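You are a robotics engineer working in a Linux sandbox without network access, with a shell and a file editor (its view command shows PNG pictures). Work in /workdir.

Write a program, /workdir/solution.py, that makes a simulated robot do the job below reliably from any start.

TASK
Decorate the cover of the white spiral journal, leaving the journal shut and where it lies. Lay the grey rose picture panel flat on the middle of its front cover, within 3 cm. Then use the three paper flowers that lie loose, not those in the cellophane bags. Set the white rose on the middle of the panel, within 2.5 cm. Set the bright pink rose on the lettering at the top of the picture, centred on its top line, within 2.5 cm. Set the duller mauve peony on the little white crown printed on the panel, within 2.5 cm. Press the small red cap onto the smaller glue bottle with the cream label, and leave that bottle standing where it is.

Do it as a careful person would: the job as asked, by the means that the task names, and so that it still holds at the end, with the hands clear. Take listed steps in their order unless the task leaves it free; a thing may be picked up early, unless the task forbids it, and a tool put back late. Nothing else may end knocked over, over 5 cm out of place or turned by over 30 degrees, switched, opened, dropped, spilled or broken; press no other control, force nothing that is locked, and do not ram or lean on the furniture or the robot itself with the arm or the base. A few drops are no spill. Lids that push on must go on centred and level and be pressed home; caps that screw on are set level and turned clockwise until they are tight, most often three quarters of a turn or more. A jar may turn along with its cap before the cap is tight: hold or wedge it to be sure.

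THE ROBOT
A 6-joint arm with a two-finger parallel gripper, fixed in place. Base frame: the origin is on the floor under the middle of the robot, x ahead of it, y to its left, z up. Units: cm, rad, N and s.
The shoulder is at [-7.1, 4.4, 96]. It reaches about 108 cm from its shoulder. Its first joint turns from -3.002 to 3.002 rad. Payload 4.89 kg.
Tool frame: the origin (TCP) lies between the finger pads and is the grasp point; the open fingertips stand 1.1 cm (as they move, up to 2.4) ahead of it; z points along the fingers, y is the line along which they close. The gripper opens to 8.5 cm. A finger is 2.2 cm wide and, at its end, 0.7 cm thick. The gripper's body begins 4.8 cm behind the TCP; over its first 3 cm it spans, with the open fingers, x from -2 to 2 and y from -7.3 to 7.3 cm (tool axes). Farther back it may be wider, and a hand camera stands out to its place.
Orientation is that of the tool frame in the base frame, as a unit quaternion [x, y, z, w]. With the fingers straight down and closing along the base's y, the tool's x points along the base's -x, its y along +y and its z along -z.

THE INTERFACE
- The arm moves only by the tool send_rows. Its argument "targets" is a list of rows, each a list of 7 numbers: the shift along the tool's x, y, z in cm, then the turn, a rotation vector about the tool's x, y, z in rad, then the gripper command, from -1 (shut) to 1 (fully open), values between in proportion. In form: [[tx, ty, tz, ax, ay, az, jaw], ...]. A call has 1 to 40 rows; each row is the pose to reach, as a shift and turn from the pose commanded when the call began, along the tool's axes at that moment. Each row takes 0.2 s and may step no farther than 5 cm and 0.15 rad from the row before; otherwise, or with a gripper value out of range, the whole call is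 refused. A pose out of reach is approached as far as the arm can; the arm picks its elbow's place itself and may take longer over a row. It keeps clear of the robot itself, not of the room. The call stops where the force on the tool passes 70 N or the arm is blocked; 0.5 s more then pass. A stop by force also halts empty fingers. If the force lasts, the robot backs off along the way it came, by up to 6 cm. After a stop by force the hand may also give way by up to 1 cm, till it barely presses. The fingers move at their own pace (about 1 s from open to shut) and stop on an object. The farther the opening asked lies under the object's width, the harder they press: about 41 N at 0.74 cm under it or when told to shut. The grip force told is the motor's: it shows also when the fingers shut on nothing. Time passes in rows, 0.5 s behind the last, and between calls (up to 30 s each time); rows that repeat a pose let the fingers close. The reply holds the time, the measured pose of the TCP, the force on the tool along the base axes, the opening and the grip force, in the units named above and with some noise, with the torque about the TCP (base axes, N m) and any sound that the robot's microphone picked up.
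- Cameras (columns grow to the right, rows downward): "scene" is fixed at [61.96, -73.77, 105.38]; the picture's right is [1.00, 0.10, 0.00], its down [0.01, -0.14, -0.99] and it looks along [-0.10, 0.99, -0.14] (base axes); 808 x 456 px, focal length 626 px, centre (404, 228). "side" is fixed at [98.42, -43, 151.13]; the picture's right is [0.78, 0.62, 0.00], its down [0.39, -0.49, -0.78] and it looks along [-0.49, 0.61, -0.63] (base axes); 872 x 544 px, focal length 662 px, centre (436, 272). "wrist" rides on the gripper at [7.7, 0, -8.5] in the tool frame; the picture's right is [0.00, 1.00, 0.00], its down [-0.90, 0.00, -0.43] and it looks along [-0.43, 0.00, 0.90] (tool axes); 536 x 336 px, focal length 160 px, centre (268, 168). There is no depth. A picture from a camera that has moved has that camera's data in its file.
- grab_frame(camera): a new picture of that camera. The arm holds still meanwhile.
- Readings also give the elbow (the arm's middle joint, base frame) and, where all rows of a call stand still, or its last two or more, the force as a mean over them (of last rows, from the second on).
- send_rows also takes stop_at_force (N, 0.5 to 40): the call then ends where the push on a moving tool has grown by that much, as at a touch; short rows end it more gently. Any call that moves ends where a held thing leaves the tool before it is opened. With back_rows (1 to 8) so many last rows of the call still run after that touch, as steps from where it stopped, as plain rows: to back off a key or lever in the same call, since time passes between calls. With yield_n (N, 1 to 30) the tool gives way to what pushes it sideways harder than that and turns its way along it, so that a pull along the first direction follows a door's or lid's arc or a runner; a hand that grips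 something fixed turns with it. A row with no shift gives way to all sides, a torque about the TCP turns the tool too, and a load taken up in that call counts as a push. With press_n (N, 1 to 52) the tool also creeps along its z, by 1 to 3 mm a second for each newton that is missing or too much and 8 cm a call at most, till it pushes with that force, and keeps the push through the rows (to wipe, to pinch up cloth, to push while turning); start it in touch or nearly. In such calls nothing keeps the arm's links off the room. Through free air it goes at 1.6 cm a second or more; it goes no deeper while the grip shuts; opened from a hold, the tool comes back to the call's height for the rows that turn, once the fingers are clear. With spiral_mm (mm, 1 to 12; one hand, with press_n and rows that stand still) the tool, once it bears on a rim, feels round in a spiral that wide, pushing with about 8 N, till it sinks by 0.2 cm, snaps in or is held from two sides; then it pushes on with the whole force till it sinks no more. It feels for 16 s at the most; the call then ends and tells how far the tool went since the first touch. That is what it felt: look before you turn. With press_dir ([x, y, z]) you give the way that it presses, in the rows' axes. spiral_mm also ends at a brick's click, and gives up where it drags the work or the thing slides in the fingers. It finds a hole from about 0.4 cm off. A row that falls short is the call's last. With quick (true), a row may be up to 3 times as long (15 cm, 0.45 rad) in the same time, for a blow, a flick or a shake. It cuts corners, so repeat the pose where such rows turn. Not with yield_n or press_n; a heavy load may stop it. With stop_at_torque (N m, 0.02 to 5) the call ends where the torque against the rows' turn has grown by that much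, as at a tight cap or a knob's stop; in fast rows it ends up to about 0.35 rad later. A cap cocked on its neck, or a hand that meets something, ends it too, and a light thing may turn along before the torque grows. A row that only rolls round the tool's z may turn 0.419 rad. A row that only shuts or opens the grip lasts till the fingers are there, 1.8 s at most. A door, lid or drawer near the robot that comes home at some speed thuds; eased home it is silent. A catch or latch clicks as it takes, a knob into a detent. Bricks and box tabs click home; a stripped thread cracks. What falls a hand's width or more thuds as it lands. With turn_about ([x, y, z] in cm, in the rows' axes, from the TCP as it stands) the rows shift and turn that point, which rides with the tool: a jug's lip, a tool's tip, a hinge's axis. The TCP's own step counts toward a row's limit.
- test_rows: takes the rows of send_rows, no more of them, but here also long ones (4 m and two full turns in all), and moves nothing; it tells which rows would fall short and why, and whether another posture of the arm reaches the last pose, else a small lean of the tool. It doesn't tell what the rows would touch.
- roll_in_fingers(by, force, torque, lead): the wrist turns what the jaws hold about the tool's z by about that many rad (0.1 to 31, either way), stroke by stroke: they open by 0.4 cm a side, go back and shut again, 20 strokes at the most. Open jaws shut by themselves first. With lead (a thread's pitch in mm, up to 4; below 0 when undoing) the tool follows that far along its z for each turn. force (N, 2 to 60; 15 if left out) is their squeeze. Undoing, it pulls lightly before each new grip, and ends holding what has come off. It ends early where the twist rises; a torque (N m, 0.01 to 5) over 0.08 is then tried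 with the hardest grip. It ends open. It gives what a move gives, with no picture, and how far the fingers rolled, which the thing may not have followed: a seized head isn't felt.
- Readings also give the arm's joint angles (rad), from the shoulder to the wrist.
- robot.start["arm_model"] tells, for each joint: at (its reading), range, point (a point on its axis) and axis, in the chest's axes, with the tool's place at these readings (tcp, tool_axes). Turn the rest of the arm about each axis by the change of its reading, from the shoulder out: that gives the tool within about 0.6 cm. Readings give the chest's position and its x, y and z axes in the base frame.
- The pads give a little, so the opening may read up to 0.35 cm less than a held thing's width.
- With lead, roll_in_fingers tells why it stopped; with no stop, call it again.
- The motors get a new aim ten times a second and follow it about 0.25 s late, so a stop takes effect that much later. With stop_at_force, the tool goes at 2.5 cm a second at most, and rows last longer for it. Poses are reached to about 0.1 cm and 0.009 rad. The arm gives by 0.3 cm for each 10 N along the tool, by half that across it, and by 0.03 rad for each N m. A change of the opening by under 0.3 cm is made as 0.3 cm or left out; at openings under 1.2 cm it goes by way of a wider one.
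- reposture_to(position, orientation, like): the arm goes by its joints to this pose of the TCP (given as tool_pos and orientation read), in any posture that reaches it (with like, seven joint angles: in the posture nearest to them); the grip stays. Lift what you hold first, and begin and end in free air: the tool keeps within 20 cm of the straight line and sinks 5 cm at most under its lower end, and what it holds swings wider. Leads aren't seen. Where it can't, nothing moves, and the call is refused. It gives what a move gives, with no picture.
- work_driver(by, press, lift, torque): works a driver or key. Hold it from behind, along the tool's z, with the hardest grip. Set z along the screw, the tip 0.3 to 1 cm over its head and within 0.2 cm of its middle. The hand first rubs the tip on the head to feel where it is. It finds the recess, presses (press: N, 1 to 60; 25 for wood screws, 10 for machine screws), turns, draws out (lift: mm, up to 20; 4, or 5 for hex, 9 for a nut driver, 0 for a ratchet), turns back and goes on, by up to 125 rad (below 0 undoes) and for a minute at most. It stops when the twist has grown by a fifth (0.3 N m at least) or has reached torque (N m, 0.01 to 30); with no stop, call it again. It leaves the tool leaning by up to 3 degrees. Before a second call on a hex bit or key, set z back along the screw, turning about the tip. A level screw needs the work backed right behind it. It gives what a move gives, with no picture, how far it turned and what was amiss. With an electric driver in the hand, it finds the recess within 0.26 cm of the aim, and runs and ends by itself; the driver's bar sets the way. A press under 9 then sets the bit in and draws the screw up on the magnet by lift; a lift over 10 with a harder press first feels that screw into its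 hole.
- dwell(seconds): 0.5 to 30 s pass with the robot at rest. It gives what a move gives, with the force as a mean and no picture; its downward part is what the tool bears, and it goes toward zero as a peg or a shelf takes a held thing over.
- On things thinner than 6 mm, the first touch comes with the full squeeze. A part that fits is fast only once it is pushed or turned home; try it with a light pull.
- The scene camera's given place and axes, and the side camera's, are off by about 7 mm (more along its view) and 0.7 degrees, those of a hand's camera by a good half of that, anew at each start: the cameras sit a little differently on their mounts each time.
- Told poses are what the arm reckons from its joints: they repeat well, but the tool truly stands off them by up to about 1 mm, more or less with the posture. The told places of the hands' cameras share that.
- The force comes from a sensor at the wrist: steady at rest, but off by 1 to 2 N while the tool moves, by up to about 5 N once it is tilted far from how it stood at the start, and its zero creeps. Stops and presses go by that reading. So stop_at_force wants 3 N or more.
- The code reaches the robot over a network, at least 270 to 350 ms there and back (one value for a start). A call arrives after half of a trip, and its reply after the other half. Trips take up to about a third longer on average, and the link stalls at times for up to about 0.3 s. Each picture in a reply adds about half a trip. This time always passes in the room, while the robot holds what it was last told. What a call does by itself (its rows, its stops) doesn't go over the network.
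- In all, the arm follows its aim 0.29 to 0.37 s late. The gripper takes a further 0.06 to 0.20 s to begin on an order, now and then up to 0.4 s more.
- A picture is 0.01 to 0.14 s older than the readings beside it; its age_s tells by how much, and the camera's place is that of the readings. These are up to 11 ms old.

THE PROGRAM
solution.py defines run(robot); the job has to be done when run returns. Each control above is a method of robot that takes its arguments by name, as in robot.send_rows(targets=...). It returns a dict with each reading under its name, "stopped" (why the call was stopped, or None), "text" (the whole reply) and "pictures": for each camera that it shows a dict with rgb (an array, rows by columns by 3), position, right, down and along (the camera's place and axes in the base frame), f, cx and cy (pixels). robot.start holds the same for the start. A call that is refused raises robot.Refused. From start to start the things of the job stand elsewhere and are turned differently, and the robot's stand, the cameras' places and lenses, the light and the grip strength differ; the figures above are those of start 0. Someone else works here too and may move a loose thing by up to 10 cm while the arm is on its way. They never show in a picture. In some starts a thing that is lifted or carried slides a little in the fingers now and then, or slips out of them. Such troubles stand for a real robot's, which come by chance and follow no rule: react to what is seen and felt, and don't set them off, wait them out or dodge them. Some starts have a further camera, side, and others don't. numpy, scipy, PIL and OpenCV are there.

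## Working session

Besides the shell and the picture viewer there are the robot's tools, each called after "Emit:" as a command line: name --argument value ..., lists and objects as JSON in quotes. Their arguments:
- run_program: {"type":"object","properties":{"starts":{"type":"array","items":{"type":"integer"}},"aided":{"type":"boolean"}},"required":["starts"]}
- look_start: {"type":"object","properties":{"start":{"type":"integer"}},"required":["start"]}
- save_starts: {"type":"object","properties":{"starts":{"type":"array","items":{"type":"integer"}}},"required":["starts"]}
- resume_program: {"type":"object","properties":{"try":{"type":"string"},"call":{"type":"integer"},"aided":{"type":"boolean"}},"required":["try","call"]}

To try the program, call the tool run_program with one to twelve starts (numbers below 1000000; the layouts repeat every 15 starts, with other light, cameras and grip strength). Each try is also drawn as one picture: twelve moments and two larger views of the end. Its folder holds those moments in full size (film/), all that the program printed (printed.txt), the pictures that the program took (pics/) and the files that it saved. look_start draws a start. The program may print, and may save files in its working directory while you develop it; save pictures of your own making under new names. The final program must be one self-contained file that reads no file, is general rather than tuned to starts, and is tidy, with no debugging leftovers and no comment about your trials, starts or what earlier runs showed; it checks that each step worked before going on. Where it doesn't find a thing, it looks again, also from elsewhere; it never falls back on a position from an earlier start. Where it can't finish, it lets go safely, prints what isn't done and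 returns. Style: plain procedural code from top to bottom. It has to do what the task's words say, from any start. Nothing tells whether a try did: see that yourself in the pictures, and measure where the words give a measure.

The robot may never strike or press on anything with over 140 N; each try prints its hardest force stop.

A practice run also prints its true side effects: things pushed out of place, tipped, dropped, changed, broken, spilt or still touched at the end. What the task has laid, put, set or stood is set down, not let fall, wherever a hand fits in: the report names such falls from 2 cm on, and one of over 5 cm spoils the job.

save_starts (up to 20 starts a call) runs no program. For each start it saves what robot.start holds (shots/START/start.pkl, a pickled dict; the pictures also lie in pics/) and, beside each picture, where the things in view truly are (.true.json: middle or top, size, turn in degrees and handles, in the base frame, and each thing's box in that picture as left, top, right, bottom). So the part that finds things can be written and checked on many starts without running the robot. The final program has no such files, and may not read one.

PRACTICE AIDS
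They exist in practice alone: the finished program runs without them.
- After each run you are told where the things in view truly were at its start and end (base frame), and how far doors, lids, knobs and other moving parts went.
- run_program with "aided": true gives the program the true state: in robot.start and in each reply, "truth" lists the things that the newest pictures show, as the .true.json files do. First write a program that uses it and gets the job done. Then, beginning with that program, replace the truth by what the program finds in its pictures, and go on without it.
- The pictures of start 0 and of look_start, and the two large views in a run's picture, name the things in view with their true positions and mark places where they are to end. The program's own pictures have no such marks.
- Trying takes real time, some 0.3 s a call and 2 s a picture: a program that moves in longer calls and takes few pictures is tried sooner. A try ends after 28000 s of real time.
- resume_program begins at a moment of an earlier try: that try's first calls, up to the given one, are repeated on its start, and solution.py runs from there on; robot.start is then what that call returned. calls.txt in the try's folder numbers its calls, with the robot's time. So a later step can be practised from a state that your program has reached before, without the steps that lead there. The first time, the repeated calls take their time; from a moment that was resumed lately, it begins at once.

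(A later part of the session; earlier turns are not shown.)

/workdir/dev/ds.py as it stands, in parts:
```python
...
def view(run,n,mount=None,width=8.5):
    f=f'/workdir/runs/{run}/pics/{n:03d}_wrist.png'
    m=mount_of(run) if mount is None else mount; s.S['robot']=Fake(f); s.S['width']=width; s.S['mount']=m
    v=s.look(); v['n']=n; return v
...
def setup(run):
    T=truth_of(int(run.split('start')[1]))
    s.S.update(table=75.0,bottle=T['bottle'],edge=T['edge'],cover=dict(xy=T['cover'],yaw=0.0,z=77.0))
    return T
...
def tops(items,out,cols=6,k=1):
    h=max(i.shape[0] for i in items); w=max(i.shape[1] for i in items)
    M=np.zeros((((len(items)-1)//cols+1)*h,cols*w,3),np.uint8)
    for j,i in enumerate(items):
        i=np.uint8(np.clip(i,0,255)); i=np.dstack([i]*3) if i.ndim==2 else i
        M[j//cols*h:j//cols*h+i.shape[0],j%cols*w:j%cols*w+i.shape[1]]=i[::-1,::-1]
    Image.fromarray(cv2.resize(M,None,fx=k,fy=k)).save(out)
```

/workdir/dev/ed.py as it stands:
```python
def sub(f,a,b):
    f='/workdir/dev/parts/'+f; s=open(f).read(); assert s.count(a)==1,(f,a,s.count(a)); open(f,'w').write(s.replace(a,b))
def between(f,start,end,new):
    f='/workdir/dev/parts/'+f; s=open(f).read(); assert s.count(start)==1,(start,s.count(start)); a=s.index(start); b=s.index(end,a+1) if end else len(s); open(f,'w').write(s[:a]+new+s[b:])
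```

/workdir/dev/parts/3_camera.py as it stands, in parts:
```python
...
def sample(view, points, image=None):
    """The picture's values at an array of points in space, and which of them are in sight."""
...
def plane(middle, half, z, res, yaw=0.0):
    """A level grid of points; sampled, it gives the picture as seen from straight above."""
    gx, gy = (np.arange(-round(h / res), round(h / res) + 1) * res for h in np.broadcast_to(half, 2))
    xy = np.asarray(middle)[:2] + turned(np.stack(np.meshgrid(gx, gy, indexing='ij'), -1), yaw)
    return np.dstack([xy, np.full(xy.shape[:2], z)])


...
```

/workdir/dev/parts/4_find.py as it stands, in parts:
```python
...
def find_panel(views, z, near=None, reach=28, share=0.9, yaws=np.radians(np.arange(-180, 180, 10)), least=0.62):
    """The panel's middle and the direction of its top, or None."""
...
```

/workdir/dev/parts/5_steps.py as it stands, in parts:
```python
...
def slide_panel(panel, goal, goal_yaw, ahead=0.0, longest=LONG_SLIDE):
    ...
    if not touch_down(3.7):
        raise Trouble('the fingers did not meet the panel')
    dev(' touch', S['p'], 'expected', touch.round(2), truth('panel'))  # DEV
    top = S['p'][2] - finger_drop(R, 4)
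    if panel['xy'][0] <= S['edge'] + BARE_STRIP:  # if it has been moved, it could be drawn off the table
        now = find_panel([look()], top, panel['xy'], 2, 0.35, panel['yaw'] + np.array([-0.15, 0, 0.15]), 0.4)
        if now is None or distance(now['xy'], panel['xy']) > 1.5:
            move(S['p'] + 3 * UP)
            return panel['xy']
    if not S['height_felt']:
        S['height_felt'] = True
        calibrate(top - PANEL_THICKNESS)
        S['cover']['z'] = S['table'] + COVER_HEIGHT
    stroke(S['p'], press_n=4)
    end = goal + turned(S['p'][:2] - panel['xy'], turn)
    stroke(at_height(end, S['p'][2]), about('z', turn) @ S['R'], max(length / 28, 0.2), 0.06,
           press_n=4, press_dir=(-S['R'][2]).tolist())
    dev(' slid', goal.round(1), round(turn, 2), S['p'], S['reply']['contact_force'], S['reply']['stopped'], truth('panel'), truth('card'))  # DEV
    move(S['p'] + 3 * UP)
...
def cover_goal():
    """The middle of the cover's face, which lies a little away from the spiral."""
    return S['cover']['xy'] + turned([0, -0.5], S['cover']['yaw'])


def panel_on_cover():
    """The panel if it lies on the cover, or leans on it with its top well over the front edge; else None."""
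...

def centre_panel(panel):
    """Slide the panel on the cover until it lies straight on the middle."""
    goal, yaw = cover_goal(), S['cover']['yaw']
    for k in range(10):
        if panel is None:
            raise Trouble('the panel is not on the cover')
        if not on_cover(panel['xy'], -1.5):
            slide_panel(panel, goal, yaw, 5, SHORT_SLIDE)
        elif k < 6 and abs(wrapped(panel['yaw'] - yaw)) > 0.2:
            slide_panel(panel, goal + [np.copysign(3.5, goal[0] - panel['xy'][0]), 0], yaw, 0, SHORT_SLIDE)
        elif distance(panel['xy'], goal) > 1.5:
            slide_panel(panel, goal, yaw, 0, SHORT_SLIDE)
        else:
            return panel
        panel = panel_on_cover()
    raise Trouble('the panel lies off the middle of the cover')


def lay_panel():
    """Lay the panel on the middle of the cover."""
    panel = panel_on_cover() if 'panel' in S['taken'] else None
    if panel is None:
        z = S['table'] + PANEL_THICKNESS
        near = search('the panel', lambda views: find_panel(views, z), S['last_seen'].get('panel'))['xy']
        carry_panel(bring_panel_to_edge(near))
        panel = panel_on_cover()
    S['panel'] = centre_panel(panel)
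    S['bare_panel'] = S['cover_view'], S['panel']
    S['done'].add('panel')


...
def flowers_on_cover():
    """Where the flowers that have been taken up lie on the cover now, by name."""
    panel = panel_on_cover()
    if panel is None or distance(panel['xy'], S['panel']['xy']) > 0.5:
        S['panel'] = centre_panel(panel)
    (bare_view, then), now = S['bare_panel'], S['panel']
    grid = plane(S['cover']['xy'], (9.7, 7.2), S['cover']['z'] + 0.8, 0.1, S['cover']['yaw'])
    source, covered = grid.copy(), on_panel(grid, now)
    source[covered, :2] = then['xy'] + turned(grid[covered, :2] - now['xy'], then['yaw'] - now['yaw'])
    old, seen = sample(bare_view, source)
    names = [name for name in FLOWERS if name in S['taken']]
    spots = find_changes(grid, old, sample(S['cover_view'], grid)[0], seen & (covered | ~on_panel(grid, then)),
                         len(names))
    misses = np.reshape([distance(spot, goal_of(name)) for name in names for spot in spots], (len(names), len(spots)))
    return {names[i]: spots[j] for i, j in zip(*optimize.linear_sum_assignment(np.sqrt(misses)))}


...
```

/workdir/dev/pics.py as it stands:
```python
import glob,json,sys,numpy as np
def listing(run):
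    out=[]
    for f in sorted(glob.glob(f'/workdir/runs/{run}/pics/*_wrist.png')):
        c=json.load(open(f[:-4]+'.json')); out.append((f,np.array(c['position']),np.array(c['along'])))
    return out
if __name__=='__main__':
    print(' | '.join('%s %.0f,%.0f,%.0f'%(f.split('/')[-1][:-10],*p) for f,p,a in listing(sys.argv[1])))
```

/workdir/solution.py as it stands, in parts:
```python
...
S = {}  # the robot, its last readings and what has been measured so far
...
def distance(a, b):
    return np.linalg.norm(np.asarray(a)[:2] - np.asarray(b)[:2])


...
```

Emit:
run_program --starts '[7,8]' --aided true

```text
start 7: the program ran to its end; ended at 610 s after 354 calls; force stops 0; side effects: none; picture: runs/077_start7/film.png
truly, at the start (base frame, cm): rose picture panel middle [40.1, 54.9, 75.1], turned -90.0 degrees; front of the white journal top [96.0, 21.2, 77.0], turned -90.0 degrees; full-blown white paper rose middle [82.9, 37.5, 76.0], turned -90.0 degrees; full-blown pink paper rose middle [83.7, 40.8, 76.0], turned -90.0 degrees; back of the picture panel, along its top edge top [45.5, 54.9, 75.0], turned 90.0 degrees; paper peony middle [92.4, 37.4, 76.0], turned -90.0 degrees; lower right corner of the picture panel top [36.5, 52.1, 75.1], turned -90.0 degrees; paper glue bottle middle [31.0, 13.0, 80.6], turned -178.0 degrees; card sheet middle [70.9, 21.1, 75.2], its own corners [[56.7, 31.8, 75.2], [57.2, 9.8, 75.2], [85.2, 10.4, 75.2], [84.6, 32.4, 75.2]], 100% lying open; white card offcut middle [57.5, 58.0, 75.0], its own corners [[57.2, 63.0, 75.0], [56.5, 53.0, 75.0], [57.9, 53.0, 75.0], [58.6, 62.9, 75.0]], 100% lying open
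truly, at the end (base frame, cm): rose picture panel middle [95.9, 21.4, 77.1], turned -90.0 degrees; front of the white journal top [96.0, 21.2, 77.0], turned -90.0 degrees; full-blown white paper rose middle [96.3, 21.5, 78.0], turned -129.0 degrees; full-blown pink paper rose middle [100.9, 21.7, 78.0], turned -176.0 degrees; back of the picture panel, along its top edge top [101.3, 21.4, 77.0], turned 90.0 degrees; paper peony middle [94.0, 17.6, 78.0], turned -46.0 degrees; lower right corner of the picture panel top [92.3, 18.6, 77.2], turned -90.0 degrees; paper glue bottle middle [31.0, 13.0, 80.6], turned -178.0 degrees; white journal cover middle [96.0, 22.0, 76.9], turned to -0.0 degrees (shut 0.0, open 180.0); first chipboard page of the white journal middle [96.0, 22.2, 76.7], turned to -0.0 degrees (shut 0.0, open 180.0); second chipboard page of the white journal middle [96.0, 22.2, 76.5], turned to -0.0 degrees (shut 0.0, open 180.0); third chipboard page of the white journal middle [96.0, 22.2, 76.3], turned to -0.0 degrees (shut 0.0, open 180.0); fourth chipboard page of the white journal middle [96.0, 22.2, 76.2], turned to -0.0 degrees (shut 0.0, open 180.0); fifth chipboard page of the white journal middle [96.0, 22.2, 76.0], turned to -0.0 degrees (shut 0.0, open 180.0); sixth chipboard page of the white journal middle [96.0, 22.2, 75.8], turned to -0.0 degrees (shut 0.0, open 180.0); seventh chipboard page of the white journal middle [96.0, 22.2, 75.7], turned to -0.0 degrees (shut 0.0, open 180.0)
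truly, parts that move: white journal cover turns from 0 (shut) to 180 (open) degrees: -0 at the start, -0 to -0 on the way, -0 at the end; first chipboard page of the white journal turns from 0 (shut) to 180 (open) degrees: -0 at the start, -0 to -0 on the way, -0 at the end; second chipboard page of the white journal turns from 0 (shut) to 180 (open) degrees: -0 at the start, -0 to -0 on the way, -0 at the end; third chipboard page of the white journal turns from 0 (shut) to 180 (open) degrees: -0 at the start, -0 to -0 on the way, -0 at the end; fourth chipboard page of the white journal turns from 0 (shut) to 180 (open) degrees: -0 at the start, -0 to -0 on the way, -0 at the end; fifth chipboard page of the white journal turns from 0 (shut) to 180 (open) degrees: -0 at the start, -0 to -0 on the way, -0 at the end; sixth chipboard page of the white journal turns from 0 (shut) to 180 (open) degrees: -0 at the start, -0 to -0 on the way, -0 at the end; seventh chipboard page of the white journal turns from 0 (shut) to 180 (open) degrees: -0 at the start, -0 to -0 on the way, -0 at the end
Trouble: a finger came down on the mauve peony or beside it
Not done: cap

start 8: the program ran to its end; ended at 589 s after 337 calls; force stops 0; side effects: none; picture: runs/077_start8/film.png
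truly, at the start (base frame, cm): rose picture panel middle [38.4, 49.5, 75.1], turned -90.0 degrees; front of the white journal top [96.0, 16.2, 77.0], turned -90.0 degrees; full-blown white paper rose middle [82.9, 32.5, 76.0], turned -90.0 degrees; full-blown pink paper rose middle [83.7, 35.8, 76.0], turned -90.0 degrees; back of the picture panel, along its top edge top [43.8, 49.5, 75.0], turned 90.0 degrees; paper peony middle [66.9, 35.1, 76.0], turned -90.0 degrees; lower right corner of the picture panel top [34.8, 46.7, 75.1], turned -90.0 degrees; paper glue bottle middle [41.9, 9.1, 80.6], turned 149.0 degrees; white card offcut middle [57.5, 53.0, 75.0], its own corners [[57.2, 58.0, 75.0], [56.5, 48.0, 75.0], [57.9, 48.0, 75.0], [58.6, 57.9, 75.0]], 100% lying open; black card offcut middle [61.5, 52.0, 75.0], its own corners [[59.5, 57.1, 75.0], [61.8, 46.5, 75.0], [63.5, 46.9, 75.0], [61.3, 57.5, 75.0]], 100% lying open
truly, at the end (base frame, cm): rose picture panel middle [96.0, 16.3, 77.1], turned -89.0 degrees; front of the white journal top [96.0, 16.2, 77.0], turned -90.0 degrees; full-blown white paper rose middle [96.3, 16.1, 78.0], turned -128.0 degrees; full-blown pink paper rose middle [101.1, 16.4, 78.0], turned 173.0 degrees; back of the picture panel, along its top edge top [101.4, 16.4, 77.0], turned 91.0 degrees; paper peony middle [93.2, 12.0, 78.0], turned -72.0 degrees; lower right corner of the picture panel top [92.4, 13.5, 77.2], turned -89.0 degrees; paper glue bottle middle [41.9, 9.1, 80.6], turned 149.0 degrees; white journal cover middle [96.0, 17.0, 76.9], turned to -0.0 degrees (shut 0.0, open 180.0); first chipboard page of the white journal middle [96.0, 17.2, 76.7], turned to -0.0 degrees (shut 0.0, open 180.0);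 second chipboard page of the white journal middle [96.0, 17.2, 76.5], turned to -0.0 degrees (shut 0.0, open 180.0); third chipboard page of the white journal middle [96.0, 17.2, 76.3], turned to -0.0 degrees (shut 0.0, open 180.0); fourth chipboard page of the white journal middle [96.0, 17.2, 76.2], turned to -0.0 degrees (shut 0.0, open 180.0); fifth chipboard page of the white journal middle [96.0, 17.2, 76.0], turned to -0.0 degrees (shut 0.0, open 180.0); sixth chipboard page of the white journal middle [96.0, 17.2, 75.8], turned to -0.0 degrees (shut 0.0, open 180.0); seventh chipboard page of the white journal middle [96.0, 17.2, 75.7], turned to -0.0 degrees (shut 0.0, open 180.0)
truly, parts that move: brown journal cover turns from 0 (shut) to 180 (open) degrees: -0 at the start, -0 to -0 on the way, -0 at the end; fourth chipboard page of the brown journal turns from 0 (shut) to 180 (open) degrees: -0 at the start, -0 to -0 on the way, -0 at the end; white journal cover turns from 0 (shut) to 180 (open) degrees: -0 at the start, -0 to -0 on the way, -0 at the end; first chipboard page of the white journal turns from 0 (shut) to 180 (open) degrees: -0 at the start, -0 to -0 on the way, -0 at the end; second chipboard page of the white journal turns from 0 (shut) to 180 (open) degrees: -0 at the start, -0 to -0 on the way, -0 at the end; third chipboard page of the white journal turns from 0 (shut) to 180 (open) degrees: -0 at the start, -0 to -0 on the way, -0 at the end; fourth chipboard page of the white journal turns from 0 (shut) to 180 (open) degrees: -0 at the start, -0 to -0 on the way, -0 at the end; fifth chipboard page of the white journal turns from 0 (shut) to 180 (open) degrees: -0 at the start, -0 to -0 on the way, -0 at the end
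Trouble: a finger came down on the mauve peony or beside it
Not done: cap
```

```bash
cd /workdir/dev; python3 - <<'E'
from ed import *
sub('5_steps.py','''    goal, yaw = cover_goal(), S['cover']['yaw']
    for k in range(10):''','''    goal, yaw = cover_goal(), S['cover']['yaw']
    S['done'].discard('panel')
    for k in range(10):''')
sub('5_steps.py','''        else:
            return panel
        panel = panel_on_cover()''','''        else:
            S['panel'] = panel
            S['done'].add('panel')
            return
        panel = panel_on_cover()''')
sub('5_steps.py','''    S['panel'] = centre_panel(panel)
    S['bare_panel'] = S['cover_view'], S['panel']
    S['done'].add('panel')
''','''    centre_panel(panel)
    S['bare_panel'] = S['cover_view'], S['panel']
''')
sub('5_steps.py','''    if panel is None or distance(panel['xy'], S['panel']['xy']) > 0.5:
        S['panel'] = centre_panel(panel)
''','''    if panel is None or 'panel' not in S['done'] or distance(panel['xy'], S['panel']['xy']) > 0.5:
        centre_panel(panel)
''')
E
cat final.sh; sh final.sh; cd ..; awk 'length>120' solution.py; python3 -m pyflakes solution.py 2>&1 | head; wc solution.py; grep -n -i -E 'dev\(|truth|start [0-9]' solution.py; sed -n '/^# -* the flowers/,/^# -* the cap$/p' solution.py | sed -n '10,75p'
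```

```text
#!/bin/sh
# solution.py without the development lines
cd /workdir && cat dev/parts/[1-5]_*.py | grep -v '# DEV$' > solution.py && python3 -c "import solution"
python3.13: No module named pyflakes
 1312  7231 56646 solution.py


def grips_tried(xy):
    """The headings at which the fingers have closed on this spot before."""
    return [heading for spot, heading in S['grips'] if distance(spot, xy) < 1.5]


def free_heading(xy, radius, clutter_at):
    """A heading, not yet tried here, at which the open fingers come down clear of the flower's neighbours."""
    clutter = blurred(clutter_at(plane(xy, 5, S['table'] + 0.7, 0.1)), 2)
    tips = plane([0, radius + 1.2], (1.4, 0.8), 0, 0.2)[..., :2].reshape(-1, 2)

    def cost(heading):
        cells = np.round(turned(np.vstack([tips, -tips]), heading) / 0.1).astype(int) + 50
        repeats = sum(np.cos(heading - old) ** 8 for old in grips_tried(xy))
        return clutter[cells[:, 0], cells[:, 1]].mean() + 0.03 * abs(heading - outward(xy)) + 0.08 * repeats

    return min(outward(xy) + np.radians(np.arange(-90, 91, 3)), key=cost)


def close_gently(width):
    """Close the fingers step by step until the petals just push back; a deeper squeeze would crush them."""
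    grip(width)
    felt = pushes_back(1.2)
    while not felt and S['width'] > 2:
        grip(S['width'] - GRIP_STEP)
        felt = pushes_back()


def take_flower(name, xy, floor):
    """Close the fingers round the flower and note how it sits between them."""
    radius = FLOWERS[name]['radius']
    close_gently(2 * radius - 0.18)
    take(name, 2 * radius + 0.8, 3 * UP)
    S['held']['foot'] = S['R'].T @ (at_height(xy, floor) - S['p'])


def confirm_flower(name, xy):
    if not on_cover(xy):
        confirm(name, xy, head_near(look(), name, xy))


def grip_flower(name, xy, floor, heading):
    """Lower the fingers round a flower, deeper if it has got away before, and take it if it is still there."""
    R = hand_at(at_height(xy, floor + 7), heading)
    gap = 0.15 if grips_tried(xy) else 0.35
    p = at_height(xy - 1.8 * R[:2, 2], floor + gap + finger_drop(R, 1.6 * FLOWERS[name]['radius']))
    move(p + 8 * UP, R)
    move(p + 2.2 * UP, R, step=2, within=0.15)
    confirm_flower(name, xy)
    S['grips'].append((xy, heading))
    if touch_down(S['p'][2] - p[2]) and S['p'][2] > p[2] + 0.25:
        move(p + 4 * UP, R, step=2)
        raise Trouble('a finger came down on the %s or beside it' % name)
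    confirm_flower(name, xy)
    take_flower(name, xy, floor)


def pick_from_table(name):
    """Take up a flower that lies on the table; tell whether it lay face down."""
    xy = S['last_seen'][name] = search('the ' + name, lambda views: find_flower(views, name), S['last_seen'].get(name))
    radius, floor = FLOWERS[name]['radius'], S['table'] + MAT_HEIGHT * (xy[0] > S['edge'] + BARE_STRIP)
    grip(2 * radius + 1.5)
    travel(at_height(xy + 4 * unit(outward(xy)), floor + 15), outward(xy))
    view = look()
    confirm(name, xy, head_near(view, name, xy))
```

```bash
cd /workdir; python3 - <<'E'
import ast,re
src=open('solution.py').read(); t=ast.parse(src)
names=[n.name for n in t.body if isinstance(n,(ast.FunctionDef,ast.ClassDef))]+[x.id for n in t.body if isinstance(n,ast.Assign) for x in n.targets]
print('unused:',[n for n in names if len(re.findall(r'\b'+n+r'\b',src))<2])
for f in t.body:
    if isinstance(f,ast.FunctionDef):
        st={x.id for x in ast.walk(f) if isinstance(x,ast.Name) and isinstance(x.ctx,ast.Store)}|{a.arg for x in ast.walk(f) if isinstance(x,ast.arguments) for a in x.args}
        ld={x.id for x in ast.walk(f) if isinstance(x,ast.Name) and isinstance(x.ctx,ast.Load)}
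        if st-ld-{'_'}: print(f.name,st-ld-{'_'})
        import builtins
        und=ld-st-set(names)-set(dir(builtins))-{'np','cv2','ndimage','optimize','Rotation'}-{x.name for x in ast.walk(f) if isinstance(x,(ast.FunctionDef,ast.ExceptHandler))}
        if und: print('undefined',f.name,und)
print(sorted(set(re.findall(r"S\['(\w+)'\]",src))))
E
cp -r dev/parts dev/parts_bak_077
```

```text
unused: ['run']
undefined send {'options'}
undefined stroke {'options'}
undefined fly {'options'}
undefined rise {'options'}
undefined panel_drawing {'circles'}
undefined attempt {'arguments'}
['R', 'bare_panel', 'bottle', 'cover', 'cover_view', 'done', 'edge', 'grips', 'height_felt', 'held', 'last_seen', 'level', 'missed', 'mount', 'p', 'pairs', 'panel', 'reply', 'robot', 'survey', 'swing', 'table', 'taken', 'width']
```

Emit:
run_program --starts '[2020,2021,2022,2023,2024,2025]'

```text
start 2020: the program ran to its end; ended at 437 s after 246 calls; force stops 0; side effects: none; picture: runs/078_start2020/film.png
truly, at the start (base frame, cm): rose picture panel middle [46.0, 54.0, 75.1], turned -90.0 degrees; front of the white journal top [96.0, 21.2, 77.0], turned -90.0 degrees; full-blown white paper rose middle [82.9, 37.5, 76.0], turned -90.0 degrees; full-blown pink paper rose middle [83.7, 40.8, 76.0], turned -90.0 degrees; back of the picture panel, along its top edge top [51.4, 54.0, 75.0], turned 90.0 degrees; paper peony middle [60.4, 40.8, 76.0], turned -90.0 degrees; lower right corner of the picture panel top [42.4, 51.2, 75.1], turned -90.0 degrees; paper glue bottle middle [37.5, -8.1, 80.6], turned 132.0 degrees; red nozzle cap middle [49.0, -5.0, 76.4], turned -90.0 degrees; card sheet middle [70.9, 21.1, 75.2], its own corners [[56.7,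 31.8, 75.2], [57.2, 9.8, 75.2], [85.2, 10.4, 75.2], [84.6, 32.4, 75.2]], 100% lying open
truly, at the end (base frame, cm): rose picture panel middle [96.8, 21.3, 77.1], turned -91.0 degrees; front of the white journal top [96.0, 21.2, 77.0], turned -90.0 degrees; full-blown white paper rose middle [97.2, 21.4, 78.0], turned -126.0 degrees; full-blown pink paper rose middle [102.0, 20.9, 78.0], turned -170.0 degrees; back of the picture panel, along its top edge top [102.2, 21.3, 77.0], turned 89.0 degrees; paper peony middle [93.5, 17.0, 78.0], turned -89.0 degrees; lower right corner of the picture panel top [93.1, 18.6, 77.2], turned -91.0 degrees; paper glue bottle middle [37.6, -7.9, 80.6], turned 132.0 degrees; white journal cover middle [96.0, 22.0, 76.9], turned to -0.0 degrees (shut 0.0, open 180.0); second chipboard page of the white journal middle [96.0, 22.2, 76.5], turned to -0.0 degrees (shut 0.0, open 180.0); third chipboard page of the white journal middle [96.0, 22.2, 76.3], turned to -0.0 degrees (shut 0.0, open 180.0); fourth chipboard page of the white journal middle [96.0, 22.2, 76.2], turned to -0.0 degrees (shut 0.0, open 180.0); fifth chipboard page of the white journal middle [96.0, 22.2, 76.0], turned to -0.0 degrees (shut 0.0, open 180.0); sixth chipboard page of the white journal middle [96.0, 22.2, 75.8], turned to -0.0 degrees (shut 0.0, open 180.0); seventh chipboard page of the white journal middle [96.0, 22.2, 75.7], turned to -0.0 degrees (shut 0.0, open 180.0); eighth chipboard page of the white journal middle [96.0, 22.2, 75.5], turned to -0.0 degrees (shut 0.0, open 180.0)
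truly, parts that move: white journal cover turns from 0 (shut) to 180 (open) degrees: -0 at the start, -0 to -0 on the way, -0 at the end; second chipboard page of the white journal turns from 0 (shut) to 180 (open) degrees: -0 at the start, -0 to -0 on the way, -0 at the end; third chipboard page of the white journal turns from 0 (shut) to 180 (open) degrees: -0 at the start, -0 to -0 on the way, -0 at the end; fourth chipboard page of the white journal turns from 0 (shut) to 180 (open) degrees: -0 at the start, -0 to -0 on the way, -0 at the end; fifth chipboard page of the white journal turns from 0 (shut) to 180 (open) degrees: -0 at the start, -0 to -0 on the way, -0 at the end; sixth chipboard page of the white journal turns from 0 (shut) to 180 (open) degrees: -0 at the start, -0 to -0 on the way, -0 at the end; seventh chipboard page of the white journal turns from 0 (shut) to 180 (open) degrees: -0 at the start, -0 to -0 on the way, -0 at the end; eighth chipboard page of the white journal turns from 0 (shut) to 180 (open) degrees: -0 at the start, -0 to -0 on the way, -0 at the end
All done.

start 2021: the program ran to its end; ended at 538 s after 321 calls; force stops 0; side effects: none; picture: runs/078_start2021/film.png
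truly, at the start (base frame, cm): rose picture panel middle [37.3, 57.2, 75.1], turned -90.0 degrees; front of the white journal top [91.0, 26.2, 77.0], turned -90.0 degrees; full-blown white paper rose middle [77.9, 42.5, 76.0], turned -90.0 degrees; full-blown pink paper rose middle [78.7, 45.8, 76.0], turned -90.0 degrees; back of the picture panel, along its top edge top [42.7, 57.2, 75.0], turned 90.0 degrees; paper peony middle [61.3, 42.4, 76.0], turned -90.0 degrees; lower right corner of the picture panel top [33.7, 54.4, 75.1], turned -90.0 degrees; paper glue bottle middle [40.3, 7.2, 80.6], turned 61.0 degrees; lamp shade middle [89.2, -16.5, 106.4], turned to 0.0 degrees (shut -35.0, open 20.0); gold stud middle [60.1, -7.9, 75.4], turned -90.0 degrees; small pale pink paper rose middle [66.6, -0.1, 75.9], turned 89.0 degrees; ivory paper rosebud middle [65.6, 2.4, 75.7], turned -12.0 degrees; tacky glue bottle middle [67.0, -23.0, 81.5], turned 85.0 degrees; small pale pink paper rose middle [70.0, -1.2, 75.9], turned 96.0 degrees; pale pink paper rosebud middle [68.9, 0.8, 75.8], turned 155.0 degrees; small pale pink paper rose middle [67.8, 2.8, 75.9], turned -120.0 degrees
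truly, at the end (base frame, cm): rose picture panel middle [90.7, 26.3, 77.1], turned -89.0 degrees; front of the white journal top [91.0, 26.2, 77.0], turned -90.0 degrees; full-blown white paper rose middle [91.1, 26.3, 78.0], turned -95.0 degrees; full-blown pink paper rose middle [95.9, 26.1, 78.0], turned -165.0 degrees; back of the picture panel, along its top edge top [96.1, 26.4, 77.0], turned 91.0 degrees; paper peony middle [86.6, 21.9, 78.0], turned -113.0 degrees; lower right corner of the picture panel top [87.1, 23.5, 77.2], turned -89.0 degrees; paper glue bottle middle [40.3, 7.2, 80.6], turned 61.0 degrees; white journal cover middle [91.0, 27.0, 76.9], turned to -0.0 degrees (shut 0.0, open 180.0); second chipboard page of the white journal middle [91.0, 27.2, 76.5], turned to -0.0 degrees (shut 0.0, open 180.0); third chipboard page of the white journal middle [91.0, 27.2, 76.3], turned to -0.0 degrees (shut 0.0, open 180.0); fourth chipboard page of the white journal middle [91.0, 27.2, 76.2], turned to -0.0 degrees (shut 0.0, open 180.0); fifth chipboard page of the white journal middle [91.0, 27.2, 76.0], turned to -0.0 degrees (shut 0.0, open 180.0); sixth chipboard page of the white journal middle [91.0, 27.2, 75.8], turned to -0.0 degrees (shut 0.0, open 180.0); seventh chipboard page of the white journal middle [91.0, 27.2, 75.7], turned to -0.0 degrees (shut 0.0, open 180.0); eighth chipboard page of the white journal middle [91.0, 27.2, 75.5], turned to -0.0 degrees (shut 0.0, open 180.0)
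truly, parts that move: lamp shade turns from -35 (shut) to 20 (open) degrees: 0 at the start, 0 to 0 on the way, 0 at the end; white journal cover turns from 0 (shut) to 180 (open) degrees: -0 at the start, -0 to -0 on the way, -0 at the end; second chipboard page of the white journal turns from 0 (shut) to 180 (open) degrees: -0 at the start, -0 to -0 on the way, -0 at the end; third chipboard page of the white journal turns from 0 (shut) to 180 (open) degrees: -0 at the start, -0 to -0 on the way, -0 at the end; fourth chipboard page of the white journal turns from 0 (shut) to 180 (open) degrees: -0 at the start, -0 to -0 on the way, -0 at the end; fifth chipboard page of the white journal turns from 0 (shut) to 180 (open) degrees: -0 at the start, -0 to -0 on the way, -0 at the end; sixth chipboard page of the white journal turns from 0 (shut) to 180 (open) degrees: -0 at the start, -0 to -0 on the way, -0 at the end; seventh chipboard page of the white journal turns from 0 (shut) to 180 (open) degrees: -0 at the start, -0 to -0 on the way, -0 at the end
Trouble: the mauve peony is not in the fingers
All done.

start 2022: the program ran to its end; ended at 459 s after 251 calls; force stops 0; side effects: none; picture: runs/078_start2022/film.png
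truly, at the start (base frame, cm): rose picture panel middle [41.7, 53.0, 75.1], turned -90.0 degrees; front of the white journal top [91.0, 21.2, 77.0], turned -90.0 degrees; full-blown white paper rose middle [77.9, 37.5, 76.0], turned -90.0 degrees; full-blown pink paper rose middle [78.7, 40.8, 76.0], turned -90.0 degrees; back of the picture panel, along its top edge top [47.1, 53.0, 75.0], turned 90.0 degrees; paper peony middle [69.9, 38.3, 76.0], turned -90.0 degrees; lower right corner of the picture panel top [38.1, 50.2, 75.1], turned -90.0 degrees; paper glue bottle middle [36.9, 24.2, 80.6], turned -21.0 degrees; red nozzle cap middle [44.0, -5.0, 76.4], turned -90.0 degrees; ivory paper rosebud middle [65.6, -2.6, 75.7], turned -12.0 degrees; card sheet middle [65.9, 21.1, 75.2], its own corners [[51.7, 31.8, 75.2], [52.2, 9.8, 75.2], [80.2, 10.4, 75.2], [79.6, 32.4, 75.2]], 100% lying open; small pale pink paper rose middle [67.8, -2.2, 75.9], turned -120.0 degrees; small pale pink paper rose middle [69.6, -1.2, 76.4], turned 119.0 degrees; small pale pink paper rose middle [66.6, -5.1, 75.9], turned 89.0 degrees; small ivory paper rose middle [71.3, -0.4, 75.8], turned 30.0 degrees; pale pink paper rosebud middle [68.9, -4.2, 75.8], turned 155.0 degrees
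truly, at the end (base frame, cm): rose picture panel middle [90.9, 21.5, 77.1], turned -89.0 degrees; front of the white journal top [91.0, 21.2, 77.0], turned -90.0 degrees; full-blown white paper rose middle [91.4, 21.5, 78.0], turned -98.0 degrees; full-blown pink paper rose middle [95.9, 21.6, 78.0], turned -168.0 degrees; back of the picture panel, along its top edge top [96.3, 21.6, 77.0], turned 91.0 degrees; paper peony middle [88.7, 17.6, 78.0], turned -50.0 degrees; lower right corner of the picture panel top [87.3, 18.7, 77.2], turned -89.0 degrees; paper glue bottle middle [36.9, 24.2, 80.6], turned -21.0 degrees; white journal cover middle [91.0, 22.0, 76.9], turned to -0.0 degrees (shut 0.0, open 180.0); first chipboard page of the white journal middle [91.0, 22.2, 76.7], turned to -0.0 degrees (shut 0.0, open 180.0); second chipboard page of the white journal middle [91.0, 22.2, 76.5], turned to -0.0 degrees (shut 0.0, open 180.0); third chipboard page of the white journal middle [91.0, 22.2, 76.3], turned to -0.0 degrees (shut 0.0, open 180.0); fourth chipboard page of the white journal middle [91.0, 22.2, 76.2], turned to -0.0 degrees (shut 0.0, open 180.0); fifth chipboard page of the white journal middle [91.0, 22.2, 76.0], turned to -0.0 degrees (shut 0.0, open 180.0); sixth chipboard page of the white journal middle [91.0, 22.2, 75.8], turned to -0.0 degrees (shut 0.0, open 180.0); seventh chipboard page of the white journal middle [91.0, 22.2, 75.7], turned to -0.0 degrees (shut 0.0, open 180.0)
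truly, parts that move: white journal cover turns from 0 (shut) to 180 (open) degrees: -0 at the start, -0 to -0 on the way, -0 at the end; first chipboard page of the white journal turns from 0 (shut) to 180 (open) degrees: -0 at the start, -0 to -0 on the way, -0 at the end; second chipboard page of the white journal turns from 0 (shut) to 180 (open) degrees: -0 at the start, -0 to -0 on the way, -0 at the end; third chipboard page of the white journal turns from 0 (shut) to 180 (open) degrees: -0 at the start, -0 to -0 on the way, -0 at the end; fourth chipboard page of the white journal turns from 0 (shut) to 180 (open) degrees: -0 at the start, -0 to -0 on the way, -0 at the end; fifth chipboard page of the white journal turns from 0 (shut) to 180 (open) degrees: -0 at the start, -0 to -0 on the way, -0 at the end; sixth chipboard page of the white journal turns from 0 (shut) to 180 (open) degrees: -0 at the start, -0 to -0 on the way, -0 at the end; seventh chipboard page of the white journal turns from 0 (shut) to 180 (open) degrees: -0 at the start, -0 to -0 on the way, -0 at the end
All done.

start 2023: the program ran to its end; ended at 433 s after 248 calls; force stops 0; side effects: none; picture: runs/078_start2023/film.png
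truly, at the start (base frame, cm): rose picture panel middle [37.3, 51.5, 75.1], turned -90.0 degrees; front of the white journal top [91.0, 21.2, 77.0], turned -90.0 degrees; full-blown white paper rose middle [79.8, 35.4, 76.0], turned 67.0 degrees; full-blown pink paper rose middle [78.7, 40.8, 76.0], turned -90.0 degrees; back of the picture panel, along its top edge top [42.7, 51.5, 75.0], turned 90.0 degrees; paper peony middle [59.9, 37.0, 76.0], turned -90.0 degrees; lower right corner of the picture panel top [33.7, 48.7, 75.1], turned -90.0 degrees; paper glue bottle middle [44.9, 9.2, 80.6], turned 44.0 degrees; card sheet middle [65.9, 21.1, 75.2], its own corners [[51.7, 31.8, 75.2], [52.2, 9.8, 75.2], [80.2, 10.4, 75.2], [79.6, 32.4, 75.2]], 100% lying open; white card offcut middle [52.5, 58.0, 75.0], its own corners [[52.2, 63.0, 75.0], [51.5, 53.1, 75.0], [52.9, 53.0, 75.0], [53.6, 62.9, 75.0]], 100% lying open; black card offcut middle [56.5, 57.0, 75.0], its own corners [[54.5, 62.1, 75.0], [56.8, 51.5, 75.0], [58.5, 51.9, 75.0], [56.3, 62.5, 75.0]], 100% lying open
truly, at the end (base frame, cm): rose picture panel middle [91.0, 21.5, 77.1], turned -90.0 degrees; front of the white journal top [91.0, 21.2, 77.0], turned -90.0 degrees; full-blown white paper rose middle [91.4, 21.6, 78.0], turned 32.0 degrees; full-blown pink paper rose middle [96.1, 21.6, 78.0], turned -169.0 degrees; back of the picture panel, along its top edge top [96.4, 21.5, 77.0], turned 90.0 degrees; paper peony middle [87.7, 16.9, 78.0], turned -88.0 degrees; lower right corner of the picture panel top [87.4, 18.6, 77.2], turned -90.0 degrees; paper glue bottle middle [45.1, 9.0, 80.6], turned 43.0 degrees; white journal cover middle [91.0, 22.0, 76.9], turned to -0.0 degrees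 (shut 0.0, open 180.0); first chipboard page of the white journal middle [91.0, 22.2, 76.7], turned to -0.0 degrees (shut 0.0, open 180.0); second chipboard page of the white journal middle [91.0, 22.2, 76.5], turned to -0.0 degrees (shut 0.0, open 180.0); third chipboard page of the white journal middle [91.0, 22.2, 76.3], turned to -0.0 degrees (shut 0.0, open 180.0); fourth chipboard page of the white journal middle [91.0, 22.2, 76.2], turned to -0.0 degrees (shut 0.0, open 180.0); fifth chipboard page of the white journal middle [91.0, 22.2, 76.0], turned to -0.0 degrees (shut 0.0, open 180.0); sixth chipboard page of the white journal middle [91.0, 22.2, 75.8], turned to -0.0 degrees (shut 0.0, open 180.0); seventh chipboard page of the white journal middle [91.0, 22.2, 75.7], turned to -0.0 degrees (shut 0.0, open 180.0)
truly, parts that move: white journal cover turns from 0 (shut) to 180 (open) degrees: -0 at the start, -0 to -0 on the way, -0 at the end; first chipboard page of the white journal turns from 0 (shut) to 180 (open) degrees: -0 at the start, -0 to -0 on the way, -0 at the end; second chipboard page of the white journal turns from 0 (shut) to 180 (open) degrees: -0 at the start, -0 to -0 on the way, -0 at the end; third chipboard page of the white journal turns from 0 (shut) to 180 (open) degrees: -0 at the start, -0 to -0 on the way, -0 at the end; fourth chipboard page of the white journal turns from 0 (shut) to 180 (open) degrees: -0 at the start, -0 to -0 on the way, -0 at the end; fifth chipboard page of the white journal turns from 0 (shut) to 180 (open) degrees: -0 at the start, -0 to -0 on the way, -0 at the end; sixth chipboard page of the white journal turns from 0 (shut) to 180 (open) degrees: -0 at the start, -0 to -0 on the way, -0 at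 the end; seventh chipboard page of the white journal turns from 0 (shut) to 180 (open) degrees: -0 at the start, -0 to -0 on the way, -0 at the end
All done.

start 2024: the program ran to its end; ended at 697 s after 387 calls; force stops 0; side effects: none; picture: runs/078_start2024/film.png
truly, at the start (base frame, cm): rose picture panel middle [38.9, 59.9, 75.1], turned -90.0 degrees; front of the white journal top [96.0, 26.2, 77.0], turned -90.0 degrees; full-blown white paper rose middle [82.9, 42.5, 76.0], turned -90.0 degrees; full-blown pink paper rose middle [83.7, 45.8, 76.0], turned -90.0 degrees; back of the picture panel, along its top edge top [44.3, 59.9, 75.0], turned 90.0 degrees; paper peony middle [67.1, 44.8, 76.0], turned -90.0 degrees; lower right corner of the picture panel top [35.3, 57.1, 75.1], turned -90.0 degrees; paper glue bottle middle [40.9, 17.5, 80.6], turned 85.0 degrees; red nozzle cap middle [49.0, 0.0, 76.4], turned -90.0 degrees; card sheet middle [70.9, 26.1, 75.2], its own corners [[56.7, 36.8, 75.2], [57.2, 14.8, 75.2], [85.2, 15.4, 75.2], [84.6, 37.4, 75.2]], 100% lying open
truly, at the end (base frame, cm): rose picture panel middle [95.7, 26.9, 77.1], turned -71.0 degrees; front of the white journal top [96.1, 26.2, 77.0], turned -90.0 degrees; full-blown white paper rose middle [96.2, 26.8, 78.0], turned -117.0 degrees; full-blown pink paper rose middle [100.6, 28.9, 78.0], turned -161.0 degrees; back of the picture panel, along its top edge top [100.8, 28.7, 77.0], turned 109.0 degrees; paper peony middle [92.7, 21.4, 78.0], turned -113.0 degrees; lower right corner of the picture panel top [93.2, 23.0, 77.2], turned -71.0 degrees; paper glue bottle middle [40.9, 17.4, 80.6], turned 85.0 degrees; white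 journal cover middle [96.1, 27.0, 76.9], turned to -0.0 degrees (shut 0.0, open 180.0); second chipboard page of the white journal middle [96.1, 27.2, 76.5], turned to -0.0 degrees (shut 0.0, open 180.0); third chipboard page of the white journal middle [96.1, 27.2, 76.3], turned to -0.0 degrees (shut 0.0, open 180.0); fourth chipboard page of the white journal middle [96.1, 27.2, 76.2], turned to -0.0 degrees (shut 0.0, open 180.0); fifth chipboard page of the white journal middle [96.1, 27.2, 76.0], turned to -0.0 degrees (shut 0.0, open 180.0); sixth chipboard page of the white journal middle [96.1, 27.2, 75.8], turned to -0.0 degrees (shut 0.0, open 180.0); seventh chipboard page of the white journal middle [96.1, 27.2, 75.7], turned to -0.0 degrees (shut 0.0, open 180.0); eighth chipboard page of the white journal middle [96.1, 27.2, 75.5], turned to -0.0 degrees (shut 0.0, open 180.0)
truly, parts that move: white journal cover turns from 0 (shut) to 180 (open) degrees: -0 at the start, -0 to -0 on the way, -0 at the end; second chipboard page of the white journal turns from 0 (shut) to 180 (open) degrees: -0 at the start, -0 to -0 on the way, -0 at the end; third chipboard page of the white journal turns from 0 (shut) to 180 (open) degrees: -0 at the start, -0 to -0 on the way, -0 at the end; fourth chipboard page of the white journal turns from 0 (shut) to 180 (open) degrees: -0 at the start, -0 to -0 on the way, -0 at the end; fifth chipboard page of the white journal turns from 0 (shut) to 180 (open) degrees: -0 at the start, -0 to -0 on the way, -0 at the end; sixth chipboard page of the white journal turns from 0 (shut) to 180 (open) degrees: -0 at the start, -0 to -0 on the way, -0 at the end; seventh chipboard page of the white journal turns from 0 (shut)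 to 180 (open) degrees: -0 at the start, -0 to -0 on the way, -0 at the end; eighth chipboard page of the white journal turns from 0 (shut) to 180 (open) degrees: -0 at the start, -0 to -0 on the way, -0 at the end
Trouble: the white rose is not in the fingers
All done.

start 2025: the program ran to its end; ended at 474 s after 263 calls; force stops 0; side effects: none; picture: runs/078_start2025/film.png
truly, at the start (base frame, cm): rose picture panel middle [37.4, 58.8, 75.1], turned -90.0 degrees; front of the white journal top [91.0, 26.2, 77.0], turned -90.0 degrees; full-blown white paper rose middle [77.9, 42.5, 76.0], turned -90.0 degrees; full-blown pink paper rose middle [78.7, 45.8, 76.0], turned -90.0 degrees; back of the picture panel, along its top edge top [42.8, 58.8, 75.0], turned 90.0 degrees; paper peony middle [58.5, 41.4, 76.0], turned -90.0 degrees; lower right corner of the picture panel top [33.8, 56.0, 75.1], turned -90.0 degrees; paper glue bottle middle [34.7, 12.8, 80.6], turned 157.0 degrees
truly, at the end (base frame, cm): rose picture panel middle [90.9, 26.6, 77.1], turned -89.0 degrees; front of the white journal top [91.0, 26.2, 77.0], turned -90.0 degrees; full-blown white paper rose middle [91.4, 26.5, 78.0], turned -95.0 degrees; full-blown pink paper rose middle [95.8, 26.5, 78.0], turned -167.0 degrees; back of the picture panel, along its top edge top [96.3, 26.7, 77.0], turned 91.0 degrees; paper peony middle [87.6, 22.1, 78.0], turned -91.0 degrees; lower right corner of the picture panel top [87.3, 23.7, 77.2], turned -89.0 degrees; paper glue bottle middle [34.9, 12.9, 80.6], turned 157.0 degrees; white journal cover middle [91.0, 27.0, 76.9], turned to -0.0 degrees (shut 0.0, open 180.0); first chipboard page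 of the white journal middle [91.0, 27.2, 76.7], turned to -0.0 degrees (shut 0.0, open 180.0); second chipboard page of the white journal middle [91.0, 27.2, 76.5], turned to -0.0 degrees (shut 0.0, open 180.0); third chipboard page of the white journal middle [91.0, 27.2, 76.3], turned to -0.0 degrees (shut 0.0, open 180.0); fourth chipboard page of the white journal middle [91.0, 27.2, 76.2], turned to -0.0 degrees (shut 0.0, open 180.0); fifth chipboard page of the white journal middle [91.0, 27.2, 76.0], turned to -0.0 degrees (shut 0.0, open 180.0); sixth chipboard page of the white journal middle [91.0, 27.2, 75.8], turned to -0.0 degrees (shut 0.0, open 180.0); seventh chipboard page of the white journal middle [91.0, 27.2, 75.7], turned to -0.0 degrees (shut 0.0, open 180.0)
truly, parts that move: white journal cover turns from 0 (shut) to 180 (open) degrees: -0 at the start, -0 to -0 on the way, -0 at the end; first chipboard page of the white journal turns from 0 (shut) to 180 (open) degrees: -0 at the start, -0 to -0 on the way, -0 at the end; second chipboard page of the white journal turns from 0 (shut) to 180 (open) degrees: -0 at the start, -0 to -0 on the way, -0 at the end; third chipboard page of the white journal turns from 0 (shut) to 180 (open) degrees: -0 at the start, -0 to -0 on the way, -0 at the end; fourth chipboard page of the white journal turns from 0 (shut) to 180 (open) degrees: -0 at the start, -0 to -0 on the way, -0 at the end; fifth chipboard page of the white journal turns from 0 (shut) to 180 (open) degrees: -0 at the start, -0 to -0 on the way, -0 at the end; sixth chipboard page of the white journal turns from 0 (shut) to 180 (open) degrees: -0 at the start, -0 to -0 on the way, -0 at the end; seventh chipboard page of the white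 journal turns from 0 (shut) to 180 (open) degrees: -0 at the start, -0 to -0 on the way, -0 at the end
All done.
```

```bash
cd /workdir/runs; for r in 078_start*; do echo $r $(grep -c -i snap $r/calls.txt) $(cat $r/printed.txt | tr '\n' ';'); done; ls 078_start2024 078_start2024/film; cd ../dev; python3 pics.py 078_start2024; tail -3 ../runs/078_start2024/calls.txt | cut -c1-300
```

```text
078_start2020 0 All done.;
078_start2021 0 Trouble: the mauve peony is not in the fingers;All done.;
078_start2022 0 All done.;
078_start2023 0 All done.;
078_start2024 0 Trouble: the white rose is not in the fingers;All done.;
078_start2025 0 All done.;
078_start2024:
calls.txt
film
film.png
pics
printed.txt
solution.py

078_start2024/film:
00_0s.png
01_29s.png
02_61s.png
03_101s.png
04_128s.png
05_162s.png
06_206s.png
07_263s.png
08_330s.png
09_458s.png
10_567s.png
11_697s.png
000 28,25,111 | 006 30,0,119 | 008 50,12,116 | 011 47,13,114 | 013 35,48,117 | 016 55,35,111 | 020 68,44,109 | 022 72,36,105 | 025 74,18,104 | 032 95,29,102 | 036 37,59,103 | 043 34,60,86 | 050 29,60,102 | 102 95,29,102 | 120 95,29,102 | 137 95,29,102 | 155 95,29,102 | 172 95,29,102 | 189 95,29,102 | 206 95,29,102 | 210 95,29,102 | 215 79,40,98 | 219 78,36,89 | 221 78,36,86 | 271 95,29,102 | 306 95,29,102 | 310 95,29,102 | 316 79,43,97 | 319 83,38,89 | 321 83,38,86 | 346 95,29,102 | 350 95,29,102 | 356 64,44,99 | 359 61,42,89 | 361 61,42,86 | 386 95,29,102 | 390 36,24,102 | 394 42,10,102 | 396 34,14,102 | 400 48,-7,99 | 402 41,0,99 | 405 41,0,90 | 408 41,-0,86 | 418 34,14,99 | 426 43,10,106 | 428 34,14,107 | 433 95,29,102
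385 694.7 s send_rows
386 695.1 s grab_frame
387 697.2 s send_rows
```

View /workdir/runs/078_start2024/film.png

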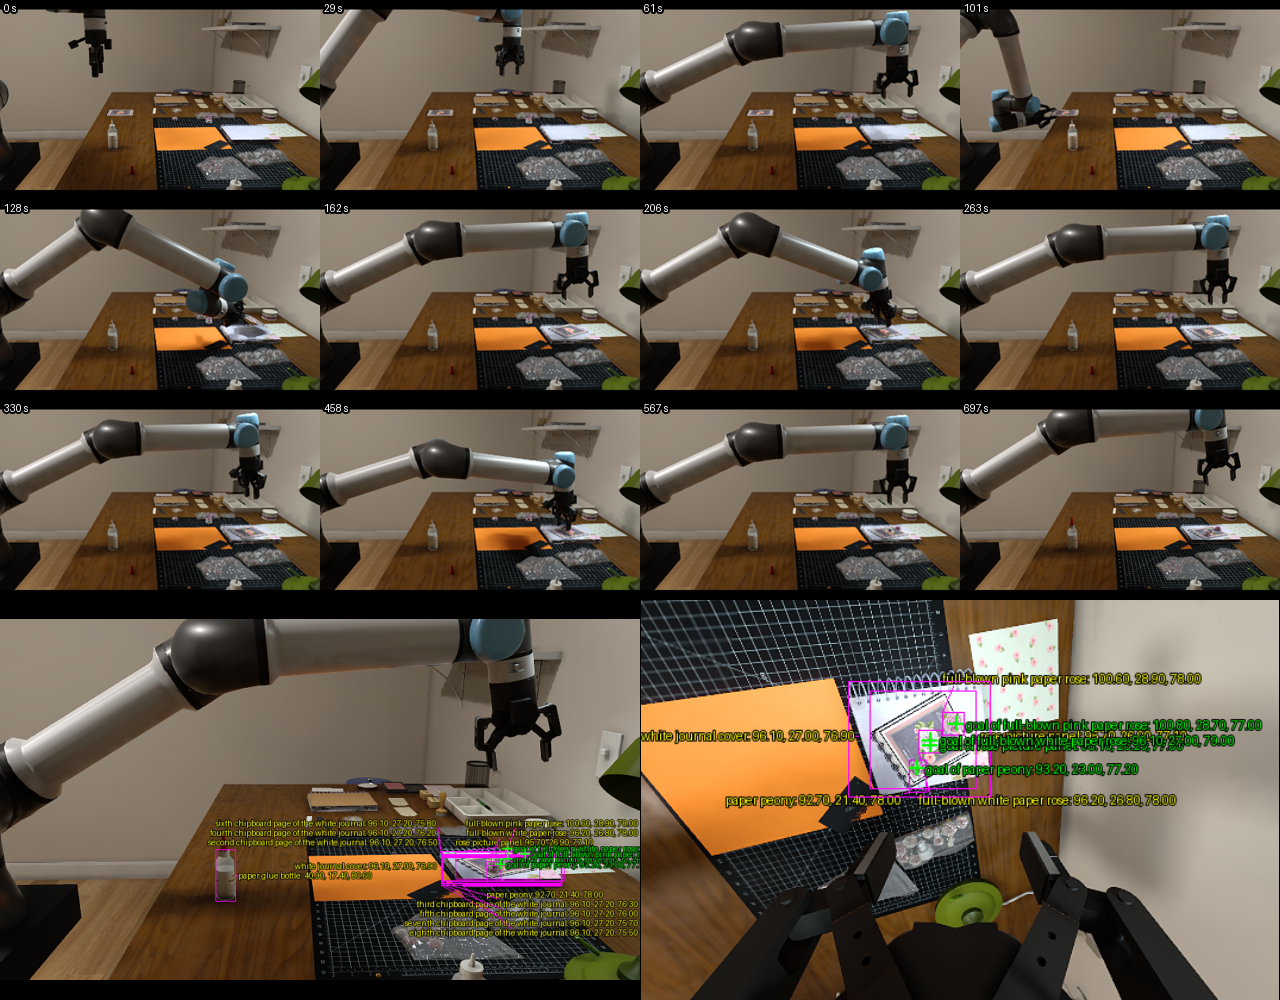

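```bash
cd /workdir/dev; cat > t15.py <<'E'
from ds import *
run='078_start2024'; T=setup(run); ims=[]
for n in (102,120,137,155,172,189,206,271,306,433):
    v=view(run,n); p=s.find_panel([v],77.1,T['cover'],9,0.6)
    print(n,p['xy'].round(2),round(np.degrees(p['yaw']),1))
    ims.append(s.sample(v,s.plane(T['cover'],(13,11),77.1,0.1))[0])
tops(ims,'/tmp/a.png',5)
a=Image.open('/tmp/a.png'); f=Image.open(f'/workdir/runs/{run}/film.png').crop((860,700,1280,790)).resize((1105,237),Image.LANCZOS)
m=Image.new('RGB',(a.width,a.height+237)); m.paste(a,(0,0)); m.paste(f,(0,a.height)); m.save('/tmp/a.png')
E
python3 t15.py
```

```text
102 [96.39 28.43] 24.4
120 [93.41 27.14] 20.2
137 [94.75 27.04] 17.8
155 [95.38 27.02] 18.2
172 [95.46 26.97] 18.9
189 [95.55 26.92] 19.4
206 [95.68 26.86] 20.1
271 [95.66 26.83] 20.4
306 [95.65 26.86] 20.2
433 [95.67 26.81] 20.0
```

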